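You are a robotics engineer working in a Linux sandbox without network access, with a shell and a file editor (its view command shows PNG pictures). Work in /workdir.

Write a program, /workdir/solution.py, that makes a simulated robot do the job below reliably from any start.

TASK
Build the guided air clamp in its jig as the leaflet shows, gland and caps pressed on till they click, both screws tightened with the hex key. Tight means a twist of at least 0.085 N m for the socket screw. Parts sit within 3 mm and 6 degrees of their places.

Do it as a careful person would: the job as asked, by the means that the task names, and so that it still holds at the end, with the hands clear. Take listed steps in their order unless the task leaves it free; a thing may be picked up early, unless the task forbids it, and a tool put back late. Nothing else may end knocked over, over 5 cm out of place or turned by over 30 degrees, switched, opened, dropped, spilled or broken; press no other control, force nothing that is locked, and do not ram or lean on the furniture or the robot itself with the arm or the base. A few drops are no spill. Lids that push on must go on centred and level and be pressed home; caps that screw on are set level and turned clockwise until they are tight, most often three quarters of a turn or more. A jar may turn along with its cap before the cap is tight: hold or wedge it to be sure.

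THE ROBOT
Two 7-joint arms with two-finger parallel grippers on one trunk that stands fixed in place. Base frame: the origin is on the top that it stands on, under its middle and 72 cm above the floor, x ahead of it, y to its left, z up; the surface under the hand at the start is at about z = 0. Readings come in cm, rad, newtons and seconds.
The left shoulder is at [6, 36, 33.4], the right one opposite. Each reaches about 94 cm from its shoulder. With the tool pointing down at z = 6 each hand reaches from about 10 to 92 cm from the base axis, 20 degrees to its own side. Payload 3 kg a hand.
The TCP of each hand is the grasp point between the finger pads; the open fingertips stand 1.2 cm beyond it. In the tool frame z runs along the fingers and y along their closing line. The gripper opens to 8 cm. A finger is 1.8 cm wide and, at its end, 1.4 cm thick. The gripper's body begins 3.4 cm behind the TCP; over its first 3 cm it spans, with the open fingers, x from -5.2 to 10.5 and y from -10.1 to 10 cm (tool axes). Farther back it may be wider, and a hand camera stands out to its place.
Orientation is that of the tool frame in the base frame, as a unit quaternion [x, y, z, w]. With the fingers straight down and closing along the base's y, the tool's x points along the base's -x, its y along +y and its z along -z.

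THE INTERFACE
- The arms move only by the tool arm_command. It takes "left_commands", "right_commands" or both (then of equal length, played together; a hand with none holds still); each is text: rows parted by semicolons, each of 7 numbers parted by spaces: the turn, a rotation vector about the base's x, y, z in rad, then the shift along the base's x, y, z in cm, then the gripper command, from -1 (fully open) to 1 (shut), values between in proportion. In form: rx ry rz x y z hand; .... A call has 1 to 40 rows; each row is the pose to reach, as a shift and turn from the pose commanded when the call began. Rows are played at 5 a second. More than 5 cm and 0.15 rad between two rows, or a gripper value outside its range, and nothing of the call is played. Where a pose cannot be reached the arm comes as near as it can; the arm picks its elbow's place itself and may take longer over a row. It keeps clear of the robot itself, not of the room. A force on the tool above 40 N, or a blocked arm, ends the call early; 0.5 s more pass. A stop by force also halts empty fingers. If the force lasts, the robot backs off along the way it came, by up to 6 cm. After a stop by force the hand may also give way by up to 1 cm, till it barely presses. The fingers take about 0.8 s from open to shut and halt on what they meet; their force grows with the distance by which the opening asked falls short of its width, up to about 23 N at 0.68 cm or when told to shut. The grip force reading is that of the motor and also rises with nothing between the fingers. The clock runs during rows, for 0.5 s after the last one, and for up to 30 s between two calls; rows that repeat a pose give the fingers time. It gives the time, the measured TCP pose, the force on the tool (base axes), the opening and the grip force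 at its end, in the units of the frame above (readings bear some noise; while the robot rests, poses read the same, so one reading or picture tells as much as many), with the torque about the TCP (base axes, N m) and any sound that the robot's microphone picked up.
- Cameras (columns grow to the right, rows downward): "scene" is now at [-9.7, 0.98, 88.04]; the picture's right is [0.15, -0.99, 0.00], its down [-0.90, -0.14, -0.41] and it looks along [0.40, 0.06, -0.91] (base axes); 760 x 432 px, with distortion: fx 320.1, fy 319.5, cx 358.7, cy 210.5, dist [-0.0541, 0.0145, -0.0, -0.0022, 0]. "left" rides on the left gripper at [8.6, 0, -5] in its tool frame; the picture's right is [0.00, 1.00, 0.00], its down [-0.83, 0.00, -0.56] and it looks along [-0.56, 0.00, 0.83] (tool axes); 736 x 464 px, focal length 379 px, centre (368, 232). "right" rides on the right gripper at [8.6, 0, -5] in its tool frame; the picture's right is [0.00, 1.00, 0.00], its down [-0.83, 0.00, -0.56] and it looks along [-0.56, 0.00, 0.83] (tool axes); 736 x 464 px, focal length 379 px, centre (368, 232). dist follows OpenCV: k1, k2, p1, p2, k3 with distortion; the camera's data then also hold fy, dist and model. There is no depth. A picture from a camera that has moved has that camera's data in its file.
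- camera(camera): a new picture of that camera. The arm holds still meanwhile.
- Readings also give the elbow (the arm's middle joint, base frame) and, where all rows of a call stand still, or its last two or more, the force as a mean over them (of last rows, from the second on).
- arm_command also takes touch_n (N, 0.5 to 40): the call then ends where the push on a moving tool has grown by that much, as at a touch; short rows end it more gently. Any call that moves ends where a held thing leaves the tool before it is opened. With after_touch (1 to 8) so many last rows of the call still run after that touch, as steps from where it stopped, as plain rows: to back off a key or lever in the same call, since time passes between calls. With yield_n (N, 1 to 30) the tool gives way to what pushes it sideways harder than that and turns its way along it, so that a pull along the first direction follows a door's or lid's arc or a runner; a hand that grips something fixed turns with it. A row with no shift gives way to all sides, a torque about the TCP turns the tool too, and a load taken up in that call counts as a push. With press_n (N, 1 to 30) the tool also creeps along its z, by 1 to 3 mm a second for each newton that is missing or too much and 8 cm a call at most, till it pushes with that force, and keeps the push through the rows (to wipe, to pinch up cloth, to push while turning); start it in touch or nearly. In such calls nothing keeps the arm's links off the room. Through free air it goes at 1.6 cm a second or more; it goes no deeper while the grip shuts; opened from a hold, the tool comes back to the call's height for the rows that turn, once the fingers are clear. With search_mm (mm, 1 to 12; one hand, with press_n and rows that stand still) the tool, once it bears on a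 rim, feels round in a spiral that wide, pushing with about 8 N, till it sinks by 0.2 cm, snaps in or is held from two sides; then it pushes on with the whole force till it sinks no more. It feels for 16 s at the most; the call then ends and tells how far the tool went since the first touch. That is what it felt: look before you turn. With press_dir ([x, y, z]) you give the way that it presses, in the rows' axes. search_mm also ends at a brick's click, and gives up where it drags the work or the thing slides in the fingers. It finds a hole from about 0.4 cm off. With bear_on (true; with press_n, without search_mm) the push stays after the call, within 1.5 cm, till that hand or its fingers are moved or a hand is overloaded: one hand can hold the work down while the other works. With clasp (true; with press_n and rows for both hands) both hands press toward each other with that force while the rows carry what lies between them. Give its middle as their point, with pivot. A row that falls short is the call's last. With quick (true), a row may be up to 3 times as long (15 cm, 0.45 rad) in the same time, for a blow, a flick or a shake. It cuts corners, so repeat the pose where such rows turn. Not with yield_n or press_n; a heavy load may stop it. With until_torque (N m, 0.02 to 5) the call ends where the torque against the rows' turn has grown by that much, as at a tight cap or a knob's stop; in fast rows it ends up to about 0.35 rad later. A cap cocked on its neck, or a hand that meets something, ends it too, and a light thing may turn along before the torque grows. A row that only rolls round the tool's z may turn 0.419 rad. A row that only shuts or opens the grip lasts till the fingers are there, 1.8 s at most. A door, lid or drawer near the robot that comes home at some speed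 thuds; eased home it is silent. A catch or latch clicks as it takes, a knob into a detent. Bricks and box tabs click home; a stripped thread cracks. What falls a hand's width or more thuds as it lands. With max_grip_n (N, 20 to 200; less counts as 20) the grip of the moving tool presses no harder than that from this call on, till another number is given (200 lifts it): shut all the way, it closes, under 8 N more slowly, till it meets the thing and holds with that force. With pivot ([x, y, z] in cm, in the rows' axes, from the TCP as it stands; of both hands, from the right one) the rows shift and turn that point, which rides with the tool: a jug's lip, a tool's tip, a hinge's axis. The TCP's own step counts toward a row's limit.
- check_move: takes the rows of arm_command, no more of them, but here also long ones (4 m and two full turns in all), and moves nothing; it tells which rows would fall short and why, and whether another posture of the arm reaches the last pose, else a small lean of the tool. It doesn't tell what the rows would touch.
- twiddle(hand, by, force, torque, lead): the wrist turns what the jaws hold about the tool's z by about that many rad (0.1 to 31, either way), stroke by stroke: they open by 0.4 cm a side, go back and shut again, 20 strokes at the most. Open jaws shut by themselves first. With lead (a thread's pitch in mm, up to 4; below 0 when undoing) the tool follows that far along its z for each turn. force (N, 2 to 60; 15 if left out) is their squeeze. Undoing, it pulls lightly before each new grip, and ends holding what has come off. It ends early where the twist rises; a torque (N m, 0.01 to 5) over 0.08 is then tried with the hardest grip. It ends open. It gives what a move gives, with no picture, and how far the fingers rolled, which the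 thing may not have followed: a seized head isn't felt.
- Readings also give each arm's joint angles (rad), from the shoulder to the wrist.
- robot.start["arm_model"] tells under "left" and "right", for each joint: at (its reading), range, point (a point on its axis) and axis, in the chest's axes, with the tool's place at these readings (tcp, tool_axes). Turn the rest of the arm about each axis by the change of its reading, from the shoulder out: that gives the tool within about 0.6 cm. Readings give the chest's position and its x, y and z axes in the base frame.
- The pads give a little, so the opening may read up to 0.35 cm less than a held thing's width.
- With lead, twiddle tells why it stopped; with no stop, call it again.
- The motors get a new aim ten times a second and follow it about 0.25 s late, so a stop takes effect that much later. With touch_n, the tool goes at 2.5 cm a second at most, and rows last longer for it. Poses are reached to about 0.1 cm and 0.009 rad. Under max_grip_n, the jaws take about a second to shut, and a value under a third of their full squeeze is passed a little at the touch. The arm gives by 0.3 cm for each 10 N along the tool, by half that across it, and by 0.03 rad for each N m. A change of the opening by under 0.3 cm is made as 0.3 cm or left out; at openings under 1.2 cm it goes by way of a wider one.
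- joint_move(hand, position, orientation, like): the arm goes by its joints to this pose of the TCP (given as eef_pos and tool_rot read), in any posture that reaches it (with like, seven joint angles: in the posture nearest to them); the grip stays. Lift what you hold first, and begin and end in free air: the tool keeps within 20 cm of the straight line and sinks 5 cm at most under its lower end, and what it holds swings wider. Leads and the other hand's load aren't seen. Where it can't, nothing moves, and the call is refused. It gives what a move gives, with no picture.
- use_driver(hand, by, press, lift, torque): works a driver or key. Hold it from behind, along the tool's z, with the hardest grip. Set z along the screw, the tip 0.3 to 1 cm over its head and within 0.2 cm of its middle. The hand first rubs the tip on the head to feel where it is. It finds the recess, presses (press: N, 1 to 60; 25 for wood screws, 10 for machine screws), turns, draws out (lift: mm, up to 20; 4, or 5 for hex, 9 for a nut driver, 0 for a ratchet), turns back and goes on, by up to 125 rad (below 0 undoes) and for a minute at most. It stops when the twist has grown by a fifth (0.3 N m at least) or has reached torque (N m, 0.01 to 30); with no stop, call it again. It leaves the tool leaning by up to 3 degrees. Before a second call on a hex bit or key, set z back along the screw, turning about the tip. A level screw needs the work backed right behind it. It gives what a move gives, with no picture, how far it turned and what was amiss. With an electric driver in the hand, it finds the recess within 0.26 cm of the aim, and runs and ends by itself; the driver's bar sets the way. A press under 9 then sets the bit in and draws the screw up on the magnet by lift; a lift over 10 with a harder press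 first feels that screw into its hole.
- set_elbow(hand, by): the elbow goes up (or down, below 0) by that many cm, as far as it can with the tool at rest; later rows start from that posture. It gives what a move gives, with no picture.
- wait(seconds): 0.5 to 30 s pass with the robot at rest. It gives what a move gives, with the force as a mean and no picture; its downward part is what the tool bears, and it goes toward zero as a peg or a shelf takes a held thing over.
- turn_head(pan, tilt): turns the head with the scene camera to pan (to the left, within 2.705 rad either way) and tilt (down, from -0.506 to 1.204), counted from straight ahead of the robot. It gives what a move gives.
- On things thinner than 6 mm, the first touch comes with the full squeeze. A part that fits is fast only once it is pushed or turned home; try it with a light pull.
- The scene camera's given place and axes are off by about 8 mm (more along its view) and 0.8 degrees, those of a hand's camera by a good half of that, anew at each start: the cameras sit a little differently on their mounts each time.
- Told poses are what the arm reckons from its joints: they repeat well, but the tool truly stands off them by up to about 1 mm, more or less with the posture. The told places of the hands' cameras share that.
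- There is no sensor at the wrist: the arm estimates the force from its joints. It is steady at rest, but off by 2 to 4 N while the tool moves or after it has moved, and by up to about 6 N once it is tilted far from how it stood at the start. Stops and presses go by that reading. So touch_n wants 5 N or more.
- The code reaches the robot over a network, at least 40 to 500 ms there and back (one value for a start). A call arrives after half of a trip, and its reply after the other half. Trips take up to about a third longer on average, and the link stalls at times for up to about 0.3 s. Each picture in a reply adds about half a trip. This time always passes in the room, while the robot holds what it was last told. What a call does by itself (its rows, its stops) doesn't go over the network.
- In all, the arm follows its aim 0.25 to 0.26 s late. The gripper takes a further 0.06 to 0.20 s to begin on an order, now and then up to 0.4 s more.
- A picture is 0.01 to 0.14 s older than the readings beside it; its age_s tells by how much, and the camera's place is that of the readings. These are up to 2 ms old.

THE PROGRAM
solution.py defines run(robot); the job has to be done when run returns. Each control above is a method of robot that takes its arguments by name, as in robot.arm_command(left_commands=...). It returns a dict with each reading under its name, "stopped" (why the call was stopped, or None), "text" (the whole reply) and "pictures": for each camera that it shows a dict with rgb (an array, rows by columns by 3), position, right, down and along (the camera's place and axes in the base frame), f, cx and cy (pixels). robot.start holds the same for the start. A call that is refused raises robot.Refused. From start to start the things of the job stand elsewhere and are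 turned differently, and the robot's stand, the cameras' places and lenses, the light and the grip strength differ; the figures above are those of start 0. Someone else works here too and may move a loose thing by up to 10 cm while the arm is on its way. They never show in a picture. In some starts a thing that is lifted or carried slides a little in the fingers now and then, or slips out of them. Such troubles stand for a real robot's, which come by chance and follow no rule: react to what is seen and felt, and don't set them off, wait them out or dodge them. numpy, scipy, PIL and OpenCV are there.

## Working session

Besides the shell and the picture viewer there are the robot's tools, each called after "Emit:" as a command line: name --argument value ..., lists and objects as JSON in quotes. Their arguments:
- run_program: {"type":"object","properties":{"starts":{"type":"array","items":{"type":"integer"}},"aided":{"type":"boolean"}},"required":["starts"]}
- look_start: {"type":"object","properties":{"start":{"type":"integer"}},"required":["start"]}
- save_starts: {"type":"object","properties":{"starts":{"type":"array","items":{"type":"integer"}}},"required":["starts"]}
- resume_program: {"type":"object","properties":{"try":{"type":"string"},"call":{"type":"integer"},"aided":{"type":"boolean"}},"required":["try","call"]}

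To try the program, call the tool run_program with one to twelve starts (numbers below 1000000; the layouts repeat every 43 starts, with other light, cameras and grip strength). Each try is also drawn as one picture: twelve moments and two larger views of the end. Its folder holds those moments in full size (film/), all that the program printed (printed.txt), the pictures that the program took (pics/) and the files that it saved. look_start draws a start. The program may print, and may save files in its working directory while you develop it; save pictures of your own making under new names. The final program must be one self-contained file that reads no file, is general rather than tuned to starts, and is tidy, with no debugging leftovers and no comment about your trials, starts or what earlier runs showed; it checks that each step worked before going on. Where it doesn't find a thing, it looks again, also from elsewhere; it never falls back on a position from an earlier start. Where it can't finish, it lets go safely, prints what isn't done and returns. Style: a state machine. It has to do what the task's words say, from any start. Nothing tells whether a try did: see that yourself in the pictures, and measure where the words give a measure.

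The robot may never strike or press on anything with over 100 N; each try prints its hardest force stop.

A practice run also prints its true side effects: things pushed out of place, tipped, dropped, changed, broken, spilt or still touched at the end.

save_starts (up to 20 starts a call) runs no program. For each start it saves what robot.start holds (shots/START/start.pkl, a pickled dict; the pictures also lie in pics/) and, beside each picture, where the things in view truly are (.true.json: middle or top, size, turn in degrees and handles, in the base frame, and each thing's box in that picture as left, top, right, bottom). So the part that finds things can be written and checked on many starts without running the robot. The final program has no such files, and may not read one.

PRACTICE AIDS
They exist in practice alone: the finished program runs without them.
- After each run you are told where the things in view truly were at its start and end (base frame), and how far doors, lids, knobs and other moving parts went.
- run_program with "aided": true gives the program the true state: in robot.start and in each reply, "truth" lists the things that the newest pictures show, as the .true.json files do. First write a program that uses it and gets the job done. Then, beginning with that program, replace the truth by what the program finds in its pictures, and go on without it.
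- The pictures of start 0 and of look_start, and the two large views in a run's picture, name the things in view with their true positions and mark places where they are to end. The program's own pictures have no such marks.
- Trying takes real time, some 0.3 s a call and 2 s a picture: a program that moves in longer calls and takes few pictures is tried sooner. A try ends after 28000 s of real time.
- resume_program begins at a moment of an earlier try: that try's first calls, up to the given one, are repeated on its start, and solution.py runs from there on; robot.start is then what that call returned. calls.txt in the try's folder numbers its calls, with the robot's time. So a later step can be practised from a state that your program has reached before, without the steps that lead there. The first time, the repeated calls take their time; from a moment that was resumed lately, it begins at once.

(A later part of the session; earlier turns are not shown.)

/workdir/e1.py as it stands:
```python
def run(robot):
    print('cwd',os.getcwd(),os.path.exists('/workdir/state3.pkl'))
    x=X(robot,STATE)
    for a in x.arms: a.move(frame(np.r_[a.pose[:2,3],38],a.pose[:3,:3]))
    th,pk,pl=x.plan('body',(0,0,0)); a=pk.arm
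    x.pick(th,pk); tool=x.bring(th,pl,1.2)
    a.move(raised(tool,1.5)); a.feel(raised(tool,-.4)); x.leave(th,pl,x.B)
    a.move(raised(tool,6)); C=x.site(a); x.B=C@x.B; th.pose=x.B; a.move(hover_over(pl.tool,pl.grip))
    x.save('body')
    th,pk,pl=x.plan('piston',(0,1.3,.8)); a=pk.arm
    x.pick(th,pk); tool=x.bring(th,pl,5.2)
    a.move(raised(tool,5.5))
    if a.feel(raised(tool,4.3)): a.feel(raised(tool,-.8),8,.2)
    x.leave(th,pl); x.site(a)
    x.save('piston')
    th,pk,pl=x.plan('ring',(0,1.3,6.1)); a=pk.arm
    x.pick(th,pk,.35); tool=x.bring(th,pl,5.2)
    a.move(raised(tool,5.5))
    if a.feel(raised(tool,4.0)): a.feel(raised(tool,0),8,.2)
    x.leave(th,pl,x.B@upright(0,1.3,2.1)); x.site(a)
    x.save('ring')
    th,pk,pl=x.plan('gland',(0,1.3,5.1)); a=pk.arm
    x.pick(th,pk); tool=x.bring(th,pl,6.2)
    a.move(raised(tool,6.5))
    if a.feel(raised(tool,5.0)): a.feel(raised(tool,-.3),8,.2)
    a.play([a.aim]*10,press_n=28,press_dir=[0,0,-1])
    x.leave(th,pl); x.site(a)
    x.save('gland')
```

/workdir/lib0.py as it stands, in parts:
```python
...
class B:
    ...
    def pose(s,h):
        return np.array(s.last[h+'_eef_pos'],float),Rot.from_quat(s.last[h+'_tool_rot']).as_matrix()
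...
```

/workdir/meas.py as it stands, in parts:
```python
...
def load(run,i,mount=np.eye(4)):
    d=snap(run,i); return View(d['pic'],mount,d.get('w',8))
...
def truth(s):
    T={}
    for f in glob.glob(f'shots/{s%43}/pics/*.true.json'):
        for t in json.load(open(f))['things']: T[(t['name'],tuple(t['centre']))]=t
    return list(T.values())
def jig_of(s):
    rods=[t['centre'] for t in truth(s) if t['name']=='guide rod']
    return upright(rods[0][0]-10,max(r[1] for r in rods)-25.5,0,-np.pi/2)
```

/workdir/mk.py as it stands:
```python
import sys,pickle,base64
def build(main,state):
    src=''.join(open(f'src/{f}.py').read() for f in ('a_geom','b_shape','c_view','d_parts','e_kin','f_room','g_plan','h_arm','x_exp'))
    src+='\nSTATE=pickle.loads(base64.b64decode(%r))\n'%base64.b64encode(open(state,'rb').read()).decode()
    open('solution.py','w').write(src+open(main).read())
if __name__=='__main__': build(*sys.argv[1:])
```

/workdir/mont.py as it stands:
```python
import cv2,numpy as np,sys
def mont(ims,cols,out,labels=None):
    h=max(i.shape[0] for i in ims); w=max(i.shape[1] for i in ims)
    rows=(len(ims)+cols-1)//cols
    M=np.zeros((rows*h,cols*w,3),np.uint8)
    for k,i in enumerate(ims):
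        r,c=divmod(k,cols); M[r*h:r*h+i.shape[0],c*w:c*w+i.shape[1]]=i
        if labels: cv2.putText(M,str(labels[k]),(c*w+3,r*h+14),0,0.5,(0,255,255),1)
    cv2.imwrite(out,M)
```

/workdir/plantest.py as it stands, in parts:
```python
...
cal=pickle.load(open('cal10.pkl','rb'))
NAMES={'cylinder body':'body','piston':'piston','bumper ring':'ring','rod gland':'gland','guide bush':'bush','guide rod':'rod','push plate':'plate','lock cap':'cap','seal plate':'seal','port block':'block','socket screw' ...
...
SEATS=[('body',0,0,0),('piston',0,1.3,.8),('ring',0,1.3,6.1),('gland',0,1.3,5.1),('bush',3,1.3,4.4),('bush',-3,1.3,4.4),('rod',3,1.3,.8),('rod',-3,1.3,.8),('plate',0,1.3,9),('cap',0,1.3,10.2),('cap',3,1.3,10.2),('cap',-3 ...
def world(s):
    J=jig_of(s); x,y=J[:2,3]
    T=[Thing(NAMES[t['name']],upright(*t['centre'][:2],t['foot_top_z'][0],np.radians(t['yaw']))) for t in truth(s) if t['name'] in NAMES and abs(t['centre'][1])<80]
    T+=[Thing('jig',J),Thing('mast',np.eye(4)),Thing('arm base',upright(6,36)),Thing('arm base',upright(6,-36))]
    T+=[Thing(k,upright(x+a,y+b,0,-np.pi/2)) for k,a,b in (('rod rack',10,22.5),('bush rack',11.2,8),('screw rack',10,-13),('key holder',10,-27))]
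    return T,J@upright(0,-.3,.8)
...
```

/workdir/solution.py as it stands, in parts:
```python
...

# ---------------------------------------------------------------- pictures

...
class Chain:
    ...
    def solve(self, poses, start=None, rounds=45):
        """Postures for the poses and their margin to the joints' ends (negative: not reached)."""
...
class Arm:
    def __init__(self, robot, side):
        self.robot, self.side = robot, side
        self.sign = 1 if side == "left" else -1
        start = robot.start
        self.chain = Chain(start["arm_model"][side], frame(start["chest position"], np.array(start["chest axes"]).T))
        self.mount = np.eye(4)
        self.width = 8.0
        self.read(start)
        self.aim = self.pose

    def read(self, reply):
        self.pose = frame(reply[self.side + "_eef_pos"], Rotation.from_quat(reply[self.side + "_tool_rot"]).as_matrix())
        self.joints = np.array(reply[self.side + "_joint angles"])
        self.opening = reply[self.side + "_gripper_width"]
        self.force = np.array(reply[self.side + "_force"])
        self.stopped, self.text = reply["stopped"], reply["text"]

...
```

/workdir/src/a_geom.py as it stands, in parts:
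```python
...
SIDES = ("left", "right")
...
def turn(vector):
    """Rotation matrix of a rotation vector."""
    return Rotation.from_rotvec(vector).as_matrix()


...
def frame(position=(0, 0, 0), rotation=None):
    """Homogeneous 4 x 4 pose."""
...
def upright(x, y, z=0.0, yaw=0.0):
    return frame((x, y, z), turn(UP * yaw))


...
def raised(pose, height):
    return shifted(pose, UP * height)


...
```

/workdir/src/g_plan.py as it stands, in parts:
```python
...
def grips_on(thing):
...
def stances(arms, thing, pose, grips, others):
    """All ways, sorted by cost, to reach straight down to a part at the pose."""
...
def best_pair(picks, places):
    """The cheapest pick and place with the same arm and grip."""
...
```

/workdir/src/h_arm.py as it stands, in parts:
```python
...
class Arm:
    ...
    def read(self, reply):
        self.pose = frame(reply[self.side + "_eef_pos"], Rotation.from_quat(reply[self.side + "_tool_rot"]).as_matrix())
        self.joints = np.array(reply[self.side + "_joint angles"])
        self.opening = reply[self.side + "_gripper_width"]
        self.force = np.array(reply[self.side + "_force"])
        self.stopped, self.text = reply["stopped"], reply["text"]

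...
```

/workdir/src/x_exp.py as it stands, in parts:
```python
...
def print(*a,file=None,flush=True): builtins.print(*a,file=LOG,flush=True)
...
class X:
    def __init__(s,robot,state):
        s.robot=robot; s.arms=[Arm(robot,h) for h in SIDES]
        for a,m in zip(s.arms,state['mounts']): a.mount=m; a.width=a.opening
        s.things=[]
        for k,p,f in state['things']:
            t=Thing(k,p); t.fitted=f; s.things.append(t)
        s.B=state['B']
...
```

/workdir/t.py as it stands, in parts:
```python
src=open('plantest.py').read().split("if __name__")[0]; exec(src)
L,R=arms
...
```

Emit:
run_program --starts '[3]' --aided true

```text
start 3: the program crashed; ended at 4 s after 2 calls; force stops 0; side effects: none; picture: runs/015_start3/film.png
truly, at the start (base frame, cm): cylinder body middle [25.2, 27.3, 3.0], turned 74.0 degrees; piston middle [22.5, 35.6, 5.2], turned -83.0 degrees; bumper ring middle [24.8, 13.1, 0.5], turned 130.0 degrees; guide bush middle [31.4, -2.2, 1.3], turned -174.0 degrees; guide rod middle [44.0, 35.5, 5.6], turned -90.0 degrees; guide bush middle [24.8, -10.8, 1.3], turned -71.0 degrees; guide rod middle [44.0, 29.5, 5.6], turned -90.0 degrees; push plate middle [20.1, -17.6, 0.6], turned -37.0 degrees; seal plate middle [35.7, -16.0, 0.4], turned 89.0 degrees; port block middle [27.7, -30.2, 1.5], turned -85.0 degrees; rod gland middle [37.0, 38.4, 0.9], turned 90.0 degrees; lock cap middle [25.7, 7.2, 0.8], turned -84.0 degrees; lock cap middle [39.7, -24.2, 0.8], turned -76.0 degrees; lock cap middle [48.4, -9.2, 0.8], turned -153.0 degrees; socket screw middle [37.1, -2.6, 1.9], turned 169.0 degrees; socket screw middle [24.4, -0.3, 1.9], turned 112.0 degrees
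truly, at the end (base frame, cm): cylinder body middle [25.2, 27.3, 3.0], turned 74.0 degrees; piston middle [22.5, 35.6, 5.2], turned -83.0 degrees; bumper ring middle [24.8, 13.1, 0.5], turned 130.0 degrees; guide bush middle [31.4, -2.2, 1.3], turned -174.0 degrees; guide rod middle [44.0, 35.5, 5.6], turned -90.0 degrees; guide bush middle [24.8, -10.8, 1.3], turned -71.0 degrees; guide rod middle [44.0, 29.5, 5.6], turned -90.0 degrees; push plate middle [20.1, -17.6, 0.6], turned -37.0 degrees; seal plate middle [35.7, -16.0, 0.4], turned 89.0 degrees; port block middle [27.7, -30.2, 1.5], turned -85.0 degrees; rod gland middle [37.0, 38.4, 0.9], turned 90.0 degrees; lock cap middle [25.7, 7.2, 0.8], turned -84.0 degrees; lock cap middle [39.7, -24.2, 0.8], turned -76.0 degrees; lock cap middle [48.4, -9.2, 0.8], turned -153.0 degrees; socket screw middle [37.1, -2.6, 1.9], turned 169.0 degrees; socket screw middle [24.4, -0.3, 1.9], turned 112.0 degrees
Traceback (most recent call last):
  File "solution.py", line 773, in run
    th,pk,pl=x.plan('body',(0,0,0)); a=pk.arm
             ~~~~~~^^^^^^^^^^^^^^^^
  File "solution.py", line 749, in plan
    c,pk,pl=best_pair(pk,pl)
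    ^^^^^^^
TypeError: cannot unpack non-iterable NoneType object
```

```bash
cd /workdir; cut -c1-330 runs/015_start3/log.txt
```

```text
cwd /workdir/runs/015_start3 True
   [play 8 ] t=2.2 pos [62.82 23.7  37.97] err [-0.05 -0.04 -0.03] f [-1.9  1.3 -0.8] w 8.0 0.1  
   [play 3 ] t=3.4 pos [ 51.   -23.38  38.03] err [0.   0.01 0.03] f [-0.3 -0.7 -1.3] w 8.0 0.1  
```

```bash
cd /workdir; python - <<'EOF'
s=open('plantest.py').read()
s=s.replace("def world(s):\n    J=jig_of(s); x,y=J[:2,3]\n","""def truth2(s):
    T={(t['name'],tuple(t['centre'])):t for t in truth(s)}
    for f in glob.glob(f'runs/010_start{s}/snap*.pkl'):
        for t in pickle.load(open(f,'rb'))['truth']:
            if not any(k[0]==t['name'] and np.linalg.norm(np.subtract(k[1],t['centre']))<1 for k in T): T[(t['name'],tuple(t['centre']))]=t
    return list(T.values())
def world(s):
    J=jig_of(s); x,y=J[:2,3]
""").replace("for t in truth(s) if t['name'] in NAMES","for t in truth2(s) if t['name'] in NAMES")
open('plantest.py','w').write(s)
EOF
cat > layouts.py <<'EOF'
import sys
src=open('plantest.py').read().split("if __name__")[0]; exec(src)
for s in eval(sys.argv[1]):
  T,B=world(s); out=[]
  for kind,*p in SEATS:
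    th=next((t for t in T if t.kind==kind and not t.fitted),None)
    if th is None: out.append(kind+'?'); continue
    others=[t for t in T if t is not th]
    goal=B@upright(*p); G=grips_on(th)
    pk=stances(arms,th,th.pose,G,others); pl=stances(arms,th,goal,G,others)
    b=best_pair(pk,pl)
    if not pk: out.append(f'{kind}:NOPICK{th.pose[:2,3]}')
    if not pl: out.append(f'{kind}:NOPLACE')
    if pk and pl and not b: out.append(kind+':stage')
    if b and b[0]>4 and kind!='seal': out.append(f'{kind}:{b[0]:.1f}({b[1].cost:.1f},{b[2].cost:.1f})')
    th.pose=goal if kind!='ring' else raised(goal,-4); th.fitted=True
  print(s,B[:2,3],' '.join(out),flush=True)
EOF
export OMP_NUM_THREADS=1 OPENBLAS_NUM_THREADS=1; (python layouts.py '(0,3,8,9,13)' > /tmp/a0 & python layouts.py '(16,17,36,41)' > /tmp/a1; wait); cat /tmp/a0 /tmp/a1 | sort -n
```

```text
0 [33.7 -0. ] body:5.4(2.4,1.1) ring:NOPICK[32.4  8.2]
3 [33.7 10. ] body:NOPICK[25.2 27.3]
8 [33.7 10. ] cap:4.3(3.0,0.0) seal:stage
9 [33.7 10. ] 
13 [28.7 -5. ] seal:NOPLACE block:stage screw:stage
16 [ 33.7 -10. ] ring:stage seal:stage
17 [23.7  5. ] body:4.4(1.5,0.8) gland:NOPICK[ 7.4 46.6] plate:NOPICK[ 22.1 -31.4] seal:NOPLACE block:NOPICK[ 8.5 -3. ]
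36 [ 33.7 -10. ] body:NOPICK[24.4 28.7] cap:NOPICK[ 40.3 -12.5] seal:stage
41 [33.7 10. ] body:NOPICK[12.1 16.8] bush:NOPICK[33.6  9.3] plate:NOPICK[51.   8.5]
```

```bash
cd /workdir; cat > t.py <<'EOF'
src=open('plantest.py').read().split("if __name__")[0]; exec(src)
S={}
for s in (8,9,16):
    T,B=world(s)
    st=pickle.load(open(f'shots/{s}/start.pkl','rb'))
    S[round(st['left_eef_pos'][0])]={'mounts':[frame(cal[s,h][:3],turn(cal[s,h][3:6])) for h in SIDES],'things':[(t.kind,t.pose,False) for t in T],'B':B}
    print(s,st['left_eef_pos'],[(t.kind,t.pose[:2,3].tolist()) for t in T if t.kind in('leaflet','screw','key','seal')])
pickle.dump(S,open('states.pkl','wb'))
EOF
python t.py; sed -i "s/x=X(robot,STATE)/x=X(robot,STATE[round(robot.start['left_eef_pos'][0])])/" e1.py; python mk.py e1.py states.pkl
```

```text
8 [48.13, 46.84, 27.94] [('seal', [17.9, -3.4]), ('screw', [53.1, 0.5]), ('leaflet', [68.5, 9.4]), ('key', [44.0, -17.0]), ('screw', [29.3, 17.3])]
9 [40.96, 50.07, 26.19] [('seal', [49.4, -0.9]), ('screw', [42.9, -24.6]), ('screw', [45.2, 20.2])]
16 [63.86, 17.9, 34.66] [('seal', [13.1, -8.0]), ('screw', [28.8, -17.4]), ('key', [44.0, -37.0]), ('screw', [47.1, -1.7])]
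```

Emit:
run_program --starts '[8,9]' --aided true

```text
start 8: the program crashed; ended at 0 s after 1 calls; force stops 0; side effects: none; picture: runs/016_start8/film.png
truly, at the start (base frame, cm): cylinder body middle [18.3, 11.8, 3.0], turned -83.0 degrees; piston middle [27.4, 36.6, 5.2], turned -77.0 degrees; bumper ring middle [34.6, 35.1, 0.5], turned -164.0 degrees; guide bush middle [44.6, 7.4, 1.3], turned -69.0 degrees; guide rod middle [44.0, 35.5, 5.6], turned -90.0 degrees; guide bush middle [54.7, 28.0, 1.3], turned -102.0 degrees; guide rod middle [44.0, 29.5, 5.6], turned -90.0 degrees; push plate middle [27.4, -17.7, 0.6], turned -147.0 degrees; seal plate middle [17.9, -3.4, 0.4], turned -68.0 degrees; port block middle [31.7, -0.2, 1.5], turned 25.0 degrees; lock cap middle [33.8, 18.2, 0.8], turned -27.0 degrees; lock cap middle [38.9, 20.9, 0.8], turned 30.0 degrees; lock cap middle [40.6, 14.2, 0.8], turned -102.0 degrees; socket screw middle [53.1, 0.5, 1.9], turned -136.0 degrees; leaflet middle [68.5, 9.4, 13.3], turned -90.0 degrees; tee handle hex key middle [44.0, -17.0, 7.5], turned -90.0 degrees
truly, at the end (base frame, cm): cylinder body middle [18.3, 11.8, 3.0], turned -83.0 degrees; piston middle [27.4, 36.6, 5.2], turned -77.0 degrees; bumper ring middle [34.6, 35.1, 0.5], turned -164.0 degrees; guide bush middle [44.6, 7.4, 1.3], turned -69.0 degrees; guide rod middle [44.0, 35.5, 5.6], turned -90.0 degrees; guide bush middle [54.7, 28.0, 1.3], turned -102.0 degrees; guide rod middle [44.0, 29.5, 5.6], turned -90.0 degrees; push plate middle [27.4, -17.7, 0.6], turned -147.0 degrees; seal plate middle [17.9, -3.4, 0.4], turned -68.0 degrees; port block middle [31.7, -0.2, 1.5], turned 25.0 degrees; lock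 cap middle [33.8, 18.2, 0.8], turned -27.0 degrees; lock cap middle [38.9, 20.9, 0.8], turned 30.0 degrees; lock cap middle [40.6, 14.2, 0.8], turned -102.0 degrees; socket screw middle [53.1, 0.5, 1.9], turned -136.0 degrees; leaflet middle [68.5, 9.4, 13.3], turned -90.0 degrees; tee handle hex key middle [44.0, -17.0, 7.5], turned -90.0 degrees
Traceback (most recent call last):
  File "solution.py", line 772, in run
    for a in x.arms: a.move(frame(np.r_[a.pose[:2,3],38],a.pose[:3,:3]))
                     ~~~~~~^^^^^^^^^^^^^^^^^^^^^^^^^^^^^^^^^^^^^^^^^^^^^
  File "solution.py", line 620, in move
    return self.play(between(self.aim, goal, shares ** 2 * (3 - 2 * shares)) + [goal], **options)
           ~~~~~~~~~^^^^^^^^^^^^^^^^^^^^^^^^^^^^^^^^^^^^^^^^^^^^^^^^^^^^^^^^^^^^^^^^^^^^^^^^^^^^^
  File "solution.py", line 653, in play
    r=_play(a,poses,**o); _rep(a,f'play {len(poses)} {o or ""}',poses[-1])
  File "solution.py", line 610, in play
    self.read(self.robot.arm_command(**{self.side + "_commands": text}, **options))
              ~~~~~~~~~~~~~~~~~~~~~~^^^^^^^^^^^^^^^^^^^^^^^^^^^^^^^^^^^^^^^^^^^^^^
Refused: -1.0025 is not a number from -1 to 1

start 9: the program crashed; ended at 0 s after 1 calls; force stops 0; side effects: none; picture: runs/016_start9/film.png
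truly, at the start (base frame, cm): cylinder body middle [17.9, 21.8, 3.0], turned -61.0 degrees; piston middle [22.2, 33.2, 5.2], turned -67.0 degrees; bumper ring middle [32.4, 23.1, 0.5], turned 151.0 degrees; guide bush middle [43.2, 44.7, 1.3], turned 113.0 degrees; guide rod middle [44.0, 35.5, 5.6], turned -90.0 degrees; guide bush middle [53.8, 41.8, 1.3], turned 155.0 degrees; guide rod middle [44.0, 29.5, 5.6], turned -90.0 degrees; push plate middle [30.9, -33.4, 0.6], turned 121.0 degrees; seal plate middle [49.4, -0.9, 0.4], turned 98.0 degrees; port block middle [15.7, 1.0, 1.5], turned 138.0 degrees; rod gland middle [36.0, 48.7, 0.9], turned 114.0 degrees; lock cap middle [26.9, 19.2, 0.8], turned -166.0 degrees; lock cap middle [27.1, -13.5, 0.8], turned 178.0 degrees; lock cap middle [27.8, -18.4, 0.8], turned -14.0 degrees; socket screw middle [42.9, -24.6, 1.9], turned 10.0 degrees; socket screw middle [45.2, 20.2, 2.0], turned 112.0 degrees
truly, at the end (base frame, cm): cylinder body middle [17.9, 21.8, 3.0], turned -61.0 degrees; piston middle [22.2, 33.2, 5.2], turned -67.0 degrees; bumper ring middle [32.4, 23.1, 0.5], turned 151.0 degrees; guide bush middle [43.2, 44.7, 1.3], turned 113.0 degrees; guide rod middle [44.0, 35.5, 5.6], turned -90.0 degrees; guide bush middle [53.8, 41.8, 1.3], turned 155.0 degrees; guide rod middle [44.0, 29.5, 5.6], turned -90.0 degrees; push plate middle [30.9, -33.4, 0.6], turned 121.0 degrees; seal plate middle [49.4, -0.9, 0.4], turned 98.0 degrees; port block middle [15.7, 1.0, 1.5], turned 138.0 degrees; rod gland middle [36.0, 48.7, 0.9], turned 114.0 degrees; lock cap middle [26.9, 19.2, 0.8], turned -166.0 degrees; lock cap middle [27.1, -13.5, 0.8], turned 178.0 degrees; lock cap middle [27.8, -18.4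, 0.8], turned -14.0 degrees; socket screw middle [42.9, -24.6, 1.9], turned 10.0 degrees; socket screw middle [45.2, 20.2, 2.0], turned 112.0 degrees
Traceback (most recent call last):
  File "solution.py", line 772, in run
    for a in x.arms: a.move(frame(np.r_[a.pose[:2,3],38],a.pose[:3,:3]))
                     ~~~~~~^^^^^^^^^^^^^^^^^^^^^^^^^^^^^^^^^^^^^^^^^^^^^
  File "solution.py", line 620, in move
    return self.play(between(self.aim, goal, shares ** 2 * (3 - 2 * shares)) + [goal], **options)
           ~~~~~~~~~^^^^^^^^^^^^^^^^^^^^^^^^^^^^^^^^^^^^^^^^^^^^^^^^^^^^^^^^^^^^^^^^^^^^^^^^^^^^^
  File "solution.py", line 653, in play
    r=_play(a,poses,**o); _rep(a,f'play {len(poses)} {o or ""}',poses[-1])
  File "solution.py", line 610, in play
    self.read(self.robot.arm_command(**{self.side + "_commands": text}, **options))
              ~~~~~~~~~~~~~~~~~~~~~~^^^^^^^^^^^^^^^^^^^^^^^^^^^^^^^^^^^^^^^^^^^^^^
Refused: -1.0025 is not a number from -1 to 1
```

```bash
cd /workdir; cut -c1-330 runs/016_start9/log.txt
```

```text
cwd /workdir/runs/016_start9 True
```

```bash
cd /workdir; cat > mock.py <<'EOF'
import sys,pickle,os,numpy as np,runpy
from scipy.spatial.transform import Rotation as Ro
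class Mock:
    class Refused(Exception): pass
    def __init__(s,n,G):
        s.G=G; s.start=pickle.load(open(f'/workdir/shots/{n}/start.pkl','rb')); s.r=dict(s.start); s.r['pictures']={}
    def pose(s,h): return s.G['frame'](s.r[h+'_eef_pos'],Ro.from_quat(s.r[h+'_tool_rot']).as_matrix())
    def put(s,h,P,like=None):
        c=s.G['Chain'](s.start['arm_model'][h],s.G['frame'](s.start['chest position']))
        s.r[h+'_joint angles']=list(like if like is not None else c.solve([P],np.array(s.r[h+'_joint angles']),15)[0][0])
        s.r[h+'_eef_pos']=list(P[:3,3]); s.r[h+'_tool_rot']=list(Ro.from_matrix(P[:3,:3]).as_quat()); return dict(s.r)
    def arm_command(s,left_commands=None,right_commands=None,**o):
        for h,t in (('left',left_commands),('right',right_commands)):
            if t is None: continue
            R=np.array([[float(v) for v in r.split()] for r in t.split(';')]); assert len(R)<=40 and np.abs(R[:,6]).max()<=1
            d=np.diff(np.vstack([np.zeros(7),R]),axis=0); assert np.linalg.norm(d[:,3:6],axis=1).max()<=5 and np.linalg.norm(d[:,:3],axis=1).max()<=.15,d
            P=s.pose(h); s.r['clock']+=.2*len(R)+.7; s.r[h+'_gripper_width']=4*(1-R[-1,6])
            s.put(h,s.G['frame'](P[:3,3]+R[-1,3:6],s.G['turn'](R[-1,:3])@P[:3,:3]))
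        return dict(s.r)
    def joint_move(s,hand,position,orientation,like=None):
        s.r['clock']+=3; return s.put(hand,s.G['frame'](position,Ro.from_quat(orientation).as_matrix()),like)
    def camera(s,camera):
        C=s.pose(camera)@s.G['CAMERA']; p=dict(s.start['pictures'][camera]); p['rgb']=np.full_like(p['rgb'],100)
        p.update(position=C[:3,3],right=C[:3,0],down=C[:3,1],along=C[:3,2]); return {'pictures':{camera:p}}
    def __getattr__(s,k): return lambda **o: dict(s.r)
os.makedirs('/tmp/mock',exist_ok=True); os.chdir('/tmp/mock'); os.system('rm -f /tmp/mock/*')
G=runpy.run_path('/workdir/solution.py'); m=Mock(int(sys.argv[1]),G); G['run'](m); print('clock',m.r['clock'])
EOF
python - <<'EOF'
s=open('/workdir/src/x_exp.py').read()
s=s.replace("a.width=a.opening","a.width=min(8,a.opening)")
open('/workdir/src/x_exp.py','w').write(s)
s=open('/workdir/mk.py').read()
s=s.replace("src+open(main).read())","src+open(main).read()+'''\n_run=run\ndef run(robot):\n    try: _run(robot)\n    except Exception:\n        import traceback; print(traceback.format_exc())\n''')")
open('/workdir/mk.py','w').write(s)
exec(open('/workdir/meas.py').read())
S=pickle.load(open('states.pkl','rb'))
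S[41]['things']+=[('key',upright(44,-17,.4,-np.pi/2),False),('leaflet',upright(63,8,0,np.radians(-90)),False)]
pickle.dump(S,open('states.pkl','wb'))
EOF
python mk.py e1.py states.pkl; for s in 8 9; do python mock.py $s; grep -v '^   ' /tmp/mock/log.txt | grep -v 'inhand\|site\|locate\|left at'; done
```

```text
clock 137.0
cwd /tmp/mock True
PLAN body right 0.09 tilt 20 [-0.     1.3    5.135] [97, 90]
SAVED body clock 38.900000000000006
PLAN piston right 0.23 tilt 20 [0.    0.    7.835] [-17, 15]
SAVED piston clock 71.5
PLAN ring right 0.25 tilt 30 [0.    0.    1.609] [-149, -180]
SAVED ring clock 102.3
PLAN gland right 0.61 tilt 50 [0.    0.    2.481] [-36, -30]
SAVED gland clock 137.0
clock 139.8
cwd /tmp/mock True
PLAN body right 0.63 tilt -10 [-0.     1.3    5.038] [119, 90]
SAVED body clock 39.50000000000001
PLAN piston right 0.36 tilt 40 [0.    0.    7.898] [-37, -30]
SAVED piston clock 71.7
PLAN ring right 0.45 tilt 20 [0.    0.    1.555] [166, 150]
SAVED ring clock 102.5
PLAN gland left 0.37 tilt 30 [0.    0.    2.509] [9, 15]
SAVED gland clock 139.8
```

Emit:
run_program --starts '[8,9]' --aided true

```text
start 8: the program ran to its end; ended at 40 s after 23 calls; force stops 0; side effects: none; picture: runs/017_start8/film.png
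truly, at the start (base frame, cm): cylinder body middle [18.3, 11.8, 3.0], turned -83.0 degrees; piston middle [27.4, 36.6, 5.2], turned -77.0 degrees; bumper ring middle [34.6, 35.1, 0.5], turned -164.0 degrees; guide bush middle [44.6, 7.4, 1.3], turned -69.0 degrees; guide rod middle [44.0, 35.5, 5.6], turned -90.0 degrees; guide bush middle [54.7, 28.0, 1.3], turned -102.0 degrees; guide rod middle [44.0, 29.5, 5.6], turned -90.0 degrees; push plate middle [27.4, -17.7, 0.6], turned -147.0 degrees; seal plate middle [17.9, -3.4, 0.4], turned -68.0 degrees; port block middle [31.7, -0.2, 1.5], turned 25.0 degrees; lock cap middle [33.8, 18.2, 0.8], turned -27.0 degrees; lock cap middle [38.9, 20.9, 0.8], turned 30.0 degrees; lock cap middle [40.6, 14.2, 0.8], turned -102.0 degrees; socket screw middle [53.1, 0.5, 1.9], turned -136.0 degrees; leaflet middle [68.5, 9.4, 13.3], turned -90.0 degrees; tee handle hex key middle [44.0, -17.0, 7.5], turned -90.0 degrees
truly, at the end (base frame, cm): cylinder body middle [18.8, 11.9, 3.0], turned -85.0 degrees; piston middle [27.4, 36.6, 5.2], turned -77.0 degrees; bumper ring middle [34.6, 35.1, 0.5], turned -164.0 degrees; guide bush middle [44.6, 7.4, 1.3], turned -69.0 degrees; guide rod middle [44.0, 35.5, 5.6], turned -90.0 degrees; guide bush middle [54.7, 28.0, 1.3], turned -102.0 degrees; guide rod middle [44.0, 29.5, 5.6], turned -90.0 degrees; push plate middle [27.4, -17.7, 0.6], turned -147.0 degrees; seal plate middle [17.9, -3.4, 0.4], turned -68.0 degrees; port block middle [31.7, -0.2, 1.5], turned 25.0 degrees; rod gland middle [22.1, 40.8, 0.9], turned 99.0 degrees; lock cap middle [33.8, 18.2, 0.8], turned -27.0 degrees; lock cap middle [38.9, 20.9, 0.8], turned 30.0 degrees; lock cap middle [40.6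, 14.2, 0.8], turned -102.0 degrees; socket screw middle [29.3, 17.3, 1.9], turned -142.0 degrees; socket screw middle [53.1, 0.5, 1.9], turned -136.0 degrees

start 9: the program ran to its end; ended at 149 s after 78 calls; force stops 0; side effects: none; picture: runs/017_start9/film.png
truly, at the start (base frame, cm): cylinder body middle [17.9, 21.8, 3.0], turned -61.0 degrees; piston middle [22.2, 33.2, 5.2], turned -67.0 degrees; bumper ring middle [32.4, 23.1, 0.5], turned 151.0 degrees; guide bush middle [43.2, 44.7, 1.3], turned 113.0 degrees; guide rod middle [44.0, 35.5, 5.6], turned -90.0 degrees; guide bush middle [53.8, 41.8, 1.3], turned 155.0 degrees; guide rod middle [44.0, 29.5, 5.6], turned -90.0 degrees; push plate middle [30.9, -33.4, 0.6], turned 121.0 degrees; seal plate middle [49.4, -0.9, 0.4], turned 98.0 degrees; port block middle [15.7, 1.0, 1.5], turned 138.0 degrees; rod gland middle [36.0, 48.7, 0.9], turned 114.0 degrees; lock cap middle [26.9, 19.2, 0.8], turned -166.0 degrees; lock cap middle [27.1, -13.5, 0.8], turned 178.0 degrees; lock cap middle [27.8, -18.4, 0.8], turned -14.0 degrees; socket screw middle [42.9, -24.6, 1.9], turned 10.0 degrees; socket screw middle [45.2, 20.2, 2.0], turned 112.0 degrees
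truly, at the end (base frame, cm): cylinder body middle [33.8, 10.0, 3.8], turned -90.0 degrees; piston middle [35.1, 10.0, 6.8], turned -60.0 degrees; bumper ring middle [32.4, 23.1, 0.5], turned 166.0 degrees; guide bush middle [43.2, 44.7, 1.3], turned 113.0 degrees; guide rod middle [44.0, 35.5, 5.6], turned -90.0 degrees; guide bush middle [53.8, 41.8, 1.3], turned 155.0 degrees; guide rod middle [44.0, 29.5, 5.6], turned -90.0 degrees; push plate middle [30.9, -33.4, 0.6], turned 121.0 degrees; seal plate middle [49.4, -0.9, 0.4], turned 98.0 degrees; port block middle [15.7, 1.0, 1.5], turned 138.0 degrees; rod gland middle [35.1, 10.0, 6.9], turned 139.0 degrees; lock cap middle [26.9, 19.2, 0.8], turned -166.0 degrees; lock cap middle [27.1, -13.5, 0.8], turned 178.0 degrees; lock cap middle [27.8, -18.4, 0.8], turned -14.0 degrees; socket screw middle [42.9, -24.6, 1.9], turned 10.0 degrees; socket screw middle [45.2, 20.2, 2.0], turned 112.0 degrees
```

```bash
cd /workdir; cut -c1-400 runs/017_start9/log.txt
```

```text
cwd /workdir/runs/017_start9 True
   [play 7 ] t=2.0 pos [40.92 50.06 38.01] err [-0.04 -0.01  0.01] f [1.2 0.1 0. ] w 8.01 0.1  
   [play 8 ] t=4.2 pos [48.36  3.81 37.96] err [-0.01 -0.08 -0.04] f [ 0.5  0.9 -2.1] w 8.01 0.0  
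PLAN body right 0.63 tilt -10 [-0.     1.3    5.038] [119, 90]
   [swing dq 0.08] t=8.3 pos [-25.99  75.95  46.04] err [ 0.01 -0.05  0.04] f [ 0.7  1.  -0.2] w 8.01 0.2  
   [swing dq 0.03] t=11.3 pos [19.02 22.42 23.01] err [-0.017 -0.01  -0.028] f [ 1.6  0.8 -0.7] w 8.01 0.1  
   [play 9 ] t=13.8 pos [19.07 22.43  8.36] err [ 0.033 -0.     0.022] f [ 1.7  1.5 -2.1] w 4.9 0.1  
  locate body [-0.053 -0.042 -0.074 -0.004] 0.78 364
   [play 3 {'touch_n': 8}] t=15.9 pos [18.95 22.36  5.76] err [-0.037 -0.024 -0.004] f [ 1.3  0.  -0.5] w 4.9 0.1  
   [play 4 {'touch_n': 8}] t=17.3 pos [18.93 22.38  4.91] err [-0.057 -0.004 -0.054] f [ 0.8 -0.1 -0.2] w 4.9 0.1  
   [play 3 ] t=18.9 pos [18.93 22.37  4.93] err [-0.057 -0.014 -0.034] f [-0.4  0.2  0.7] w 3.98 38.8  
   [play 11 ] t=21.8 pos [18.97 22.36 23.08] err [-0.017 -0.024  0.042] f [ 2.4  0.4 -6.6] w 3.98 38.6  
  inhand body [-0.061  0.014  0.071 -0.003 -0.01  -0.001] 0.82 247
   [swing dq 0.12] t=23.4 pos [35.06  9.92 23.  ] err [ 0.06  -0.08  -0.038] f [ 0.   0.9 -4.4] w 3.98 39.5  
   [play 9 ] t=25.9 pos [35.01  9.9   8.01] err [ 0.008 -0.044 -0.055] f [ 2.9 -0.9 -5.4] w 3.98 39.2  
  inhand body [ 0.015  0.002 -0.014 -0.001 -0.002 -0.002] 0.86 246
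  site [ 0.026  0.008 -0.082  0.    -0.     0.002] 0.99 162
   [play 2 ] t=27.2 pos [35.    9.94  7.26] err [-0.03  -0.032 -0.012] f [ 2.3 -0.1 -5.5] w 3.98 39.1  
   [play 16 {'touch_n': 6.0}] t=31.1 pos [35.02 10.01  5.76] err [-0.01   0.038  0.388] f [ 1.1 -0.6 -4.2] w 3.98 38.8 stopped in row 16 (right hand): the force on the tool changed by as much as was asked; the commanded pose now lies on the row's line, as far along as the tool got 
  left at (body frame) [-0.061 -0.011 -0.087 -0.005  0.003  0.001]
   [play 3 ] t=32.5 pos [35.02 10.01  5.75] err [ 0.    0.   -0.01] f [ 0.5 -0.8 -0.9] w 4.9 0.1  
   [play 3 ] t=33.7 pos [35.01  9.95  8.77] err [-0.01 -0.06  0.01] f [-0.3 -1.2 -2. ] w 4.9 0.1  
   [play 9 ] t=36.3 pos [34.99  9.91 23.08] err [-0.01  -0.09   0.042] f [ 2.9 -0.5 -1.8] w 4.9 0.0  
   [play 7 ] t=38.3 pos [35.05  9.95 11.77] err [ 0.02  -0.022 -0.002] f [ 2.5 -0.6 -0.7] w 4.9 0.1  
  site [ 0.066  0.008 -0.115  0.004  0.003  0.004] 0.87 426
   [play 7 ] t=40.6 pos [35.    9.98 23.03] err [ 0.    -0.02  -0.008] f [ 1.5  0.5 -0.6] w 4.9 0.0  
SAVED body clock 40.6
PLAN piston right 0.36 tilt 40 [0.    0.    7.898] [-37, -30]
   [swing dq 0.02] t=44.9 pos [22.2  33.24 25.84] err [ 0.     0.04  -0.058] f [ 2.6 -1.1 -1.3] w 4.9 0.0  
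   [play 8 ] t=47.1 pos [22.21 33.2  12.86] err [ 0.01   0.    -0.038] f [ 1.8 -0.8  0.8] w 1.88 0.0  
  locate piston [-0.052 -0.021  0.001 -0.   ] 0.81 178
   [play 4 {'touch_n': 8}] t=49.9 pos [22.15 33.14  8.63] err [ 0.002 -0.039 -0.069] f [ 1.1 -0.2  1.1] w 1.88 0.0  
   [play 5 {'touch_n': 8}] t=51.5 pos [22.12 33.19  7.89] err [-0.028  0.011 -0.009] f [ 0.4 -0.1  1.7] w 1.88 0.1  
   [play 3 ] t=52.9 pos [22.12 33.19  7.89] err [-0.028  0.011 -0.009] f [0.5 0.  1.9] w 0.92 39.0  
   [play 10 ] t=55.6 pos [22.14 33.17 25.94] err [-0.008 -0.009  0.042] f [ 2.1  0.3 -0.4] w 0.92 38.8  
  inhand piston [ 0.047  0.013  0.032 -0.001  0.005 -0.001] 0.75 127
   [swing dq 0.02] t=57.5 pos [35.04 10.   25.94] err [-0.036  0.002  0.042] f [ 0.5 -0.5 -1.9] w 0.92 39.3  
   [play 7 ] t=59.5 pos [35.08  9.98 15.57] err [-0.003  0.025  0.004] f [ 2.2 -0.2 -0.6] w 0.92 39.2  
  inhand piston [ 0.006  0.     0.05  -0.001 -0.006 -0.001] 0.76 132
  site [-0.045 -0.036  0.056 -0.001 -0.     0.004] 0.89 325
   [play 2 ] t=60.9 pos [35.11  9.87 14.98] err [ 0.043 -0.04   0.023] f [ 1.6 -0.5 -1.7] w 0.92 39.2  
   [play 10 {'touch_n': 6.0}] t=63.5 pos [35.05  9.94 13.77] err [-0.017  0.03   0.013] f [ 1.3 -1.7 -1.3] w 0.92 38.9  
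   [play 26 {'touch_n': 8}] t=69.2 pos [35.1   9.97  9.48] err [0.033 0.06  0.823] f [ 1.2 -0.1  0.8] w 0.92 38.6 stopped in row 25 (right hand): the force on the tool changed by as much as was asked; the commanded pose now lies on the row's line, as far along as the tool got 
  left at (body frame) [-0.022  1.278  0.88  -0.002 -0.001  1.047]
   [play 3 ] t=70.6 pos [35.09  9.97  9.48] err [-0.01  0.    0.  ] f [ 1.4 -0.5  0.1] w 1.93 0.1  
   [play 3 ] t=71.8 pos [35.05  9.88 12.5 ] err [-0.05 -0.09  0.02] f [ 3.3  0.3 -1.8] w 1.93 0.0  
   [play 8 ] t=74.0 pos [35.1   9.93 25.84] err [ 0.024 -0.068 -0.058] f [ 0.6  0.4 -1.8] w 1.93 0.1  
  site [-0.003 -0.091  0.024 -0.001 -0.     0.001] 0.85 364
SAVED piston clock 74.0
PLAN ring right 2.85 tilt 40 [0.    0.    1.618] [-179, -75]
   [swing dq 0.04] t=78.5 pos [32.42 23.09 20.51] err [ 0.02 -0.01  0.01] f [ 2.7 -0.9 -3. ] w 1.93 0.1  
   [play 10 ] t=81.2 pos [32.42 23.11  3.64] err [0.02  0.01  0.022] f [ 1.6  0.3 -1.3] w 3.22 0.1  
  locate ring [0.095 0.004 0.001 0.   ] 0.85 85
   [play 2 {'touch_n': 8}] t=82.7 pos [32.42 23.1   2.38] err [-0.075 -0.004 -0.039] f [ 1.   0.8 -2. ] w 3.22 0.0  
   [play 4 {'touch_n': 8}] t=84.1 pos [32.52 23.05  1.64] err [ 0.025 -0.054  0.021] f [ 0.9  0.7 -2.1] w 3.22 0.0  
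   [play 3 ] t=85.6 pos [32.51 23.05  1.63] err [ 0.015 -0.054  0.011] f [ 1.3  0.6 -1.7] w 2.16 11.2  
   [play 11 ] t=87.8 pos [32.52 23.07 19.4 ] err [ 0.025 -0.034 -1.1  ] f [ 2.2  2.1 -2.4] w 1.96 0.1 stopped in row 9 (right hand): the held thing left the tool; the commanded pose is now the measured one {'heard': 'thud'}
  inhand ring [-0.003  0.    -0.003 -0.    -0.    -0.   ] 0.02 61
   [swing dq 0.05] t=91.9 pos [35.07 10.01 20.52] err [-0.003  0.008  0.02 ] f [ 1.8  1.3 -0.1] w 1.96 0.0  
   [play 4 ] t=93.3 pos [35.07  9.99 14.6 ] err [-0.002 -0.031 -0.01 ] f [2.9 0.3 0.7] w 1.96 0.1  
  inhand ring [ 0.029  0.004  0.035 -0.     0.004 -0.   ] 0.21 61
  site [-0.003 -0.027  0.011 -0.001 -0.     0.002] 0.9 255
   [play 2 ] t=94.6 pos [35.07  9.91 13.92] err [-0.007 -0.045 -0.01 ] f [2.3 1.1 1. ] w 1.96 0.0  
   [play 13 {'touch_n': 6.0}] t=97.9 pos [35.09  9.94 12.45] err [ 0.013 -0.015  0.02 ] f [3.9 0.4 0.7] w 1.96 0.2  
   [play 20 {'touch_n': 8}] t=102.5 pos [35.04  9.91  8.42] err [-0.037 -0.045 -0.01 ] f [2.3 0.  0.5] w 1.96 0.1  
  left at (body frame) [0.062 1.262 6.102 0.002 0.002 0.266]
   [play 3 ] t=103.9 pos [35.07  9.99  8.41] err [-0.007  0.035 -0.02 ] f [ 2.  -1.  -0.1] w 3.16 0.0  
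   [play 3 ] t=105.2 pos [35.05  9.97 11.44] err [-0.027  0.015  0.01 ] f [ 4.1  0.5 -0.1] w 3.16 0.1  
   [play 6 ] t=107.0 pos [35.05 10.02 20.46] err [-0.023  0.018 -0.04 ] f [ 3.2 -0.2 -0.9] w 3.16 0.1  
  site [ 0.021 -0.035  0.026 -0.001 -0.001  0.001] 0.95 313
SAVED ring clock 107.0
PLAN gland left 0.62 tilt 50 [0.    0.    2.481] [9, 30]
   [swing dq 0.11] t=113.6 pos [-26.02 -76.03  45.99] err [-0.02 -0.03 -0.01] f [ 1.3 -2.  -0.9] w 3.16 0.0  
   [swing dq 0.09] t=117.4 pos [35.99 48.68 20.49] err [-0.01 -0.02 -0.01] f [ 1.9  1.3 -1.6] w 8.01 0.0  
   [play 10 ] t=120.1 pos [36.01 48.74  4.51] err [0.01  0.04  0.029] f [1.6 0.4 0.2] w 4.2 0.1  
  locate gland [-0.074 -0.029 -0.003  0.   ] 0.8 64
   [play 2 {'touch_n': 8}] t=121.6 pos [35.86 48.68  3.25] err [-0.066  0.009 -0.028] f [ 2.2 -0.6  0. ] w 4.2 0.1  
   [play 5 {'touch_n': 8}] t=123.2 pos [35.95 48.68  2.53] err [0.024 0.009 0.052] f [ 2.2 -1.1  0.8] w 4.2 0.1  
   [play 3 ] t=124.9 pos [35.95 48.68  2.53] err [0.024 0.009 0.052] f [ 1.5 -1.4  3.7] w 3.0 39.1  
   [play 11 ] t=127.7 pos [35.93 48.66 20.5 ] err [ 0.004 -0.011  0.   ] f [ 1.   0.2 -1.1] w 3.0 38.9  
  inhand gland [-0.018 -0.03  -0.081  0.     0.019  0.   ] 0.75 55
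   [swing dq 0.10] t=130.0 pos [35.04  9.99 20.51] err [-0.033 -0.013  0.01 ] f [ 2.7  0.4 -1.7] w 3.0 39.1  
   [play 4 ] t=131.4 pos [35.   10.02 15.4 ] err [-0.02   0.02  -0.075] f [2.4 1.4 0.3] w 3.0 39.2  
  inhand gland [-0.     0.029 -0.048 -0.     0.015 -0.001] 0.66 56
  site [-0.068 -0.139  0.015 -0.    -0.    -0.005] 0.91 218
   [play 2 ] t=132.7 pos [34.92  9.8  14.77] err [-0.015 -0.014  0.012] f [ 1.4 -0.2  0.4] w 3.0 39.2  
   [play 13 {'touch_n': 6.0}] t=135.9 pos [34.89  9.79 13.24] err [-0.045 -0.024 -0.018] f [1.4 0.2 1.2] w 3.0 39.1  
   [play 27 {'touch_n': 8}] t=141.1 pos [34.93  9.82  9.2 ] err [-0.005  0.006  1.242] f [ 2.3 -0.5  1. ] w 3.0 38.9 stopped in row 23 (left hand): the force on the tool changed by as much as was asked; the commanded pose now lies on the row's line, as far along as the tool got 
   [play 10 {'press_n': 28, 'press_dir': [0, 0, -1]}] t=143.7 pos [34.94  9.88  8.49] err [ 0.01  0.06 -0.71] f [-7.5  6.5 27.3] w 2.97 39.2  {'heard': 'snap'}
       clock: 143.7 | left_eef_pos: [34.94, 9.88, 8.49] | left_tool_rot: [-0.236, 0.881, -0.101, -0.397] | left_force: [-7.5, 6.5, 27.3] | left_mean force: [-5.31, 4.69, 22.01] | left_ft_torque: [-0.02, -0.23, 0.22] | left_gripper_width: 2.97 | left_grasp_force: 39.2 | left_joint angles: [0.461, 0.333, 0.01, 2.412, 0.768, 1.1, 0.384] | left_elbow: [22.2, 27.9, 60.6] | right_eef_pos: [-26.05, -76.0
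  left at (body frame) [ 0.077  1.223  5.347 -0.003  0.005  2.087]
   [play 3 ] t=146.0 pos [34.94  9.92  8.49] err [0.   0.04 0.  ] f [0.8 0.4 0.2] w 4.17 0.1  
   [play 3 ] t=147.2 pos [34.94  9.83 10.75] err [ 0.   -0.05 -0.74] f [ 1.5  0.1 -1. ] w 4.17 0.1  
   [play 6 ] t=149.1 pos [35.05 10.   20.56] err [-0.023 -0.003  0.06 ] f [ 0.7 -1.1 -0.3] w 4.17 0.0  
  site [ 0.018 -0.086  0.044 -0.    -0.    -0.003] 0.84 304
SAVED gland clock 149.1
```

```bash
cd /workdir; cut -c1-300 runs/017_start8/log.txt | head -16;  tail -4 runs/017_start8/log.txt; ls runs/017_start9/*.jpg | tr '\n' ' '; cat > km.py <<'EOF'
import sys,cv2,glob
from mont import mont
run=sys.argv[1]; ids=sys.argv[2].split(','); crop=eval(sys.argv[3]) if len(sys.argv)>3 else (0,0,736,464); sc=float(sys.argv[4]) if len(sys.argv)>4 else .45
ims=[];lab=[]
for i in ids:
    f=glob.glob(f'runs/{run}*/k{int(i):03d}*.jpg')[0]; im=cv2.imread(f)[2*crop[1]:2*crop[3],2*crop[0]:2*crop[2]]
    ims.append(cv2.resize(im,None,fx=sc,fy=sc,interpolation=cv2.INTER_AREA)); lab.append(f.split('/')[-1][:-4])
mont(ims,min(len(ims),max(1,int(1500//ims[0].shape[1]))),'v/a.png',lab)
EOF
python km.py 017_start9 2,4,7,9,11,16,17,19,20 "(120,130,616,464)" .5
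```

```text
cwd /workdir/runs/017_start8 True
   [play 7 ] t=2.0 pos [48.09 46.85 38.06] err [-0.04  0.01  0.06] f [-1.4 -0.9 -1.3] w 8.01 0.1  
   [play 5 ] t=3.6 pos [57.05 -0.63 38.03] err [-0.05 -0.03  0.03] f [-1.4  0.1  0. ] w 8.01 0.1  
PLAN body right 0.09 tilt 20 [-0.     1.3    5.135] [97, 90]
   [swing dq 0.08] t=7.9 pos [-26.06  75.95  45.97] err [-0.06 -0.05 -0.03] f [ 0.7  0.1 -0.8] w 8.01 0.0  
   [swing dq 0.05] t=10.0 pos [19.55 11.94 23.12] err [-0.04  -0.018 -0.015] f [ 0.  -0.3  0.7] w 8.01 0.0  
   [play 9 ] t=12.4 pos [19.61 12.    8.41] err [ 0.02   0.042 -0.025] f [-0.6 -1.2  0.6] w 4.89 0.0  
  locate body [-0.026  0.048 -0.008  0.   ] 0.87 402
   [play 3 {'touch_n': 8}] t=14.4 pos [19.56 11.98  5.96] err [-0.004 -0.027  0.032] f [-0.1 -0.1  0.1] w 4.89 0.0  
   [play 4 {'touch_n': 8}] t=15.8 pos [19.54 12.02  5.11] err [-0.024  0.013 -0.018] f [-0.4 -0.4  0. ] w 4.89 0.0  
   [play 3 ] t=17.4 pos [19.56 12.02  5.12] err [-0.004  0.013 -0.008] f [ 0.1 -1.   0.3] w 3.99 23.2  
   [play 11 ] t=19.1 pos [19.55 12.05 16.58] err [-0.014  0.043 -6.555] f [-0.3 -0.5  0.1] w 0.0 18.3 stopped in row 6 (right hand): the held thing left the tool; the commanded pose is now the measured one 
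  inhand body [-0.015 -0.004 -0.049  0.     0.001 -0.   ] 0.04 326
   [swing dq 0.04] t=21.2 pos [34.94 10.04 23.06] err [-0.06   0.04  -0.075] f [-0.2 -0.5 -0.2] w 0.0 18.1  
   [play 9 ] t=24.4 pos [35.03  9.92  8.07] err [ 0.016 -0.063 -0.016] f [-0.8  0.8  0.1] w 0.0 18.0  
  inhand body [ 0.026  0.018  0.049 -0.001  0.033  0.001] 0.22 330
Refused: it found no way there; nothing moved

runs/017_start9/k001_loc_body.jpg runs/017_start9/k002_hand_body.jpg runs/017_start9/k003_hand_body.jpg runs/017_start9/k004_site.jpg runs/017_start9/k005_site.jpg runs/017_start9/k006_loc_piston.jpg runs/017_start9/k007_hand_piston.jpg runs/017_start9/k008_hand_piston.jpg runs/017_start9/k009_site.jpg runs/017_start9/k010_site.jpg runs/017_start9/k011_loc_ring.jpg runs/017_start9/k012_hand_ring.jpg runs/017_start9/k013_hand_ring.jpg runs/017_start9/k014_site.jpg runs/017_start9/k015_site.jpg runs/017_start9/k016_loc_gland.jpg runs/017_start9/k017_hand_gland.jpg runs/017_start9/k018_hand_gland.jpg runs/017_start9/k019_site.jpg runs/017_start9/k020_site.jpg 
```

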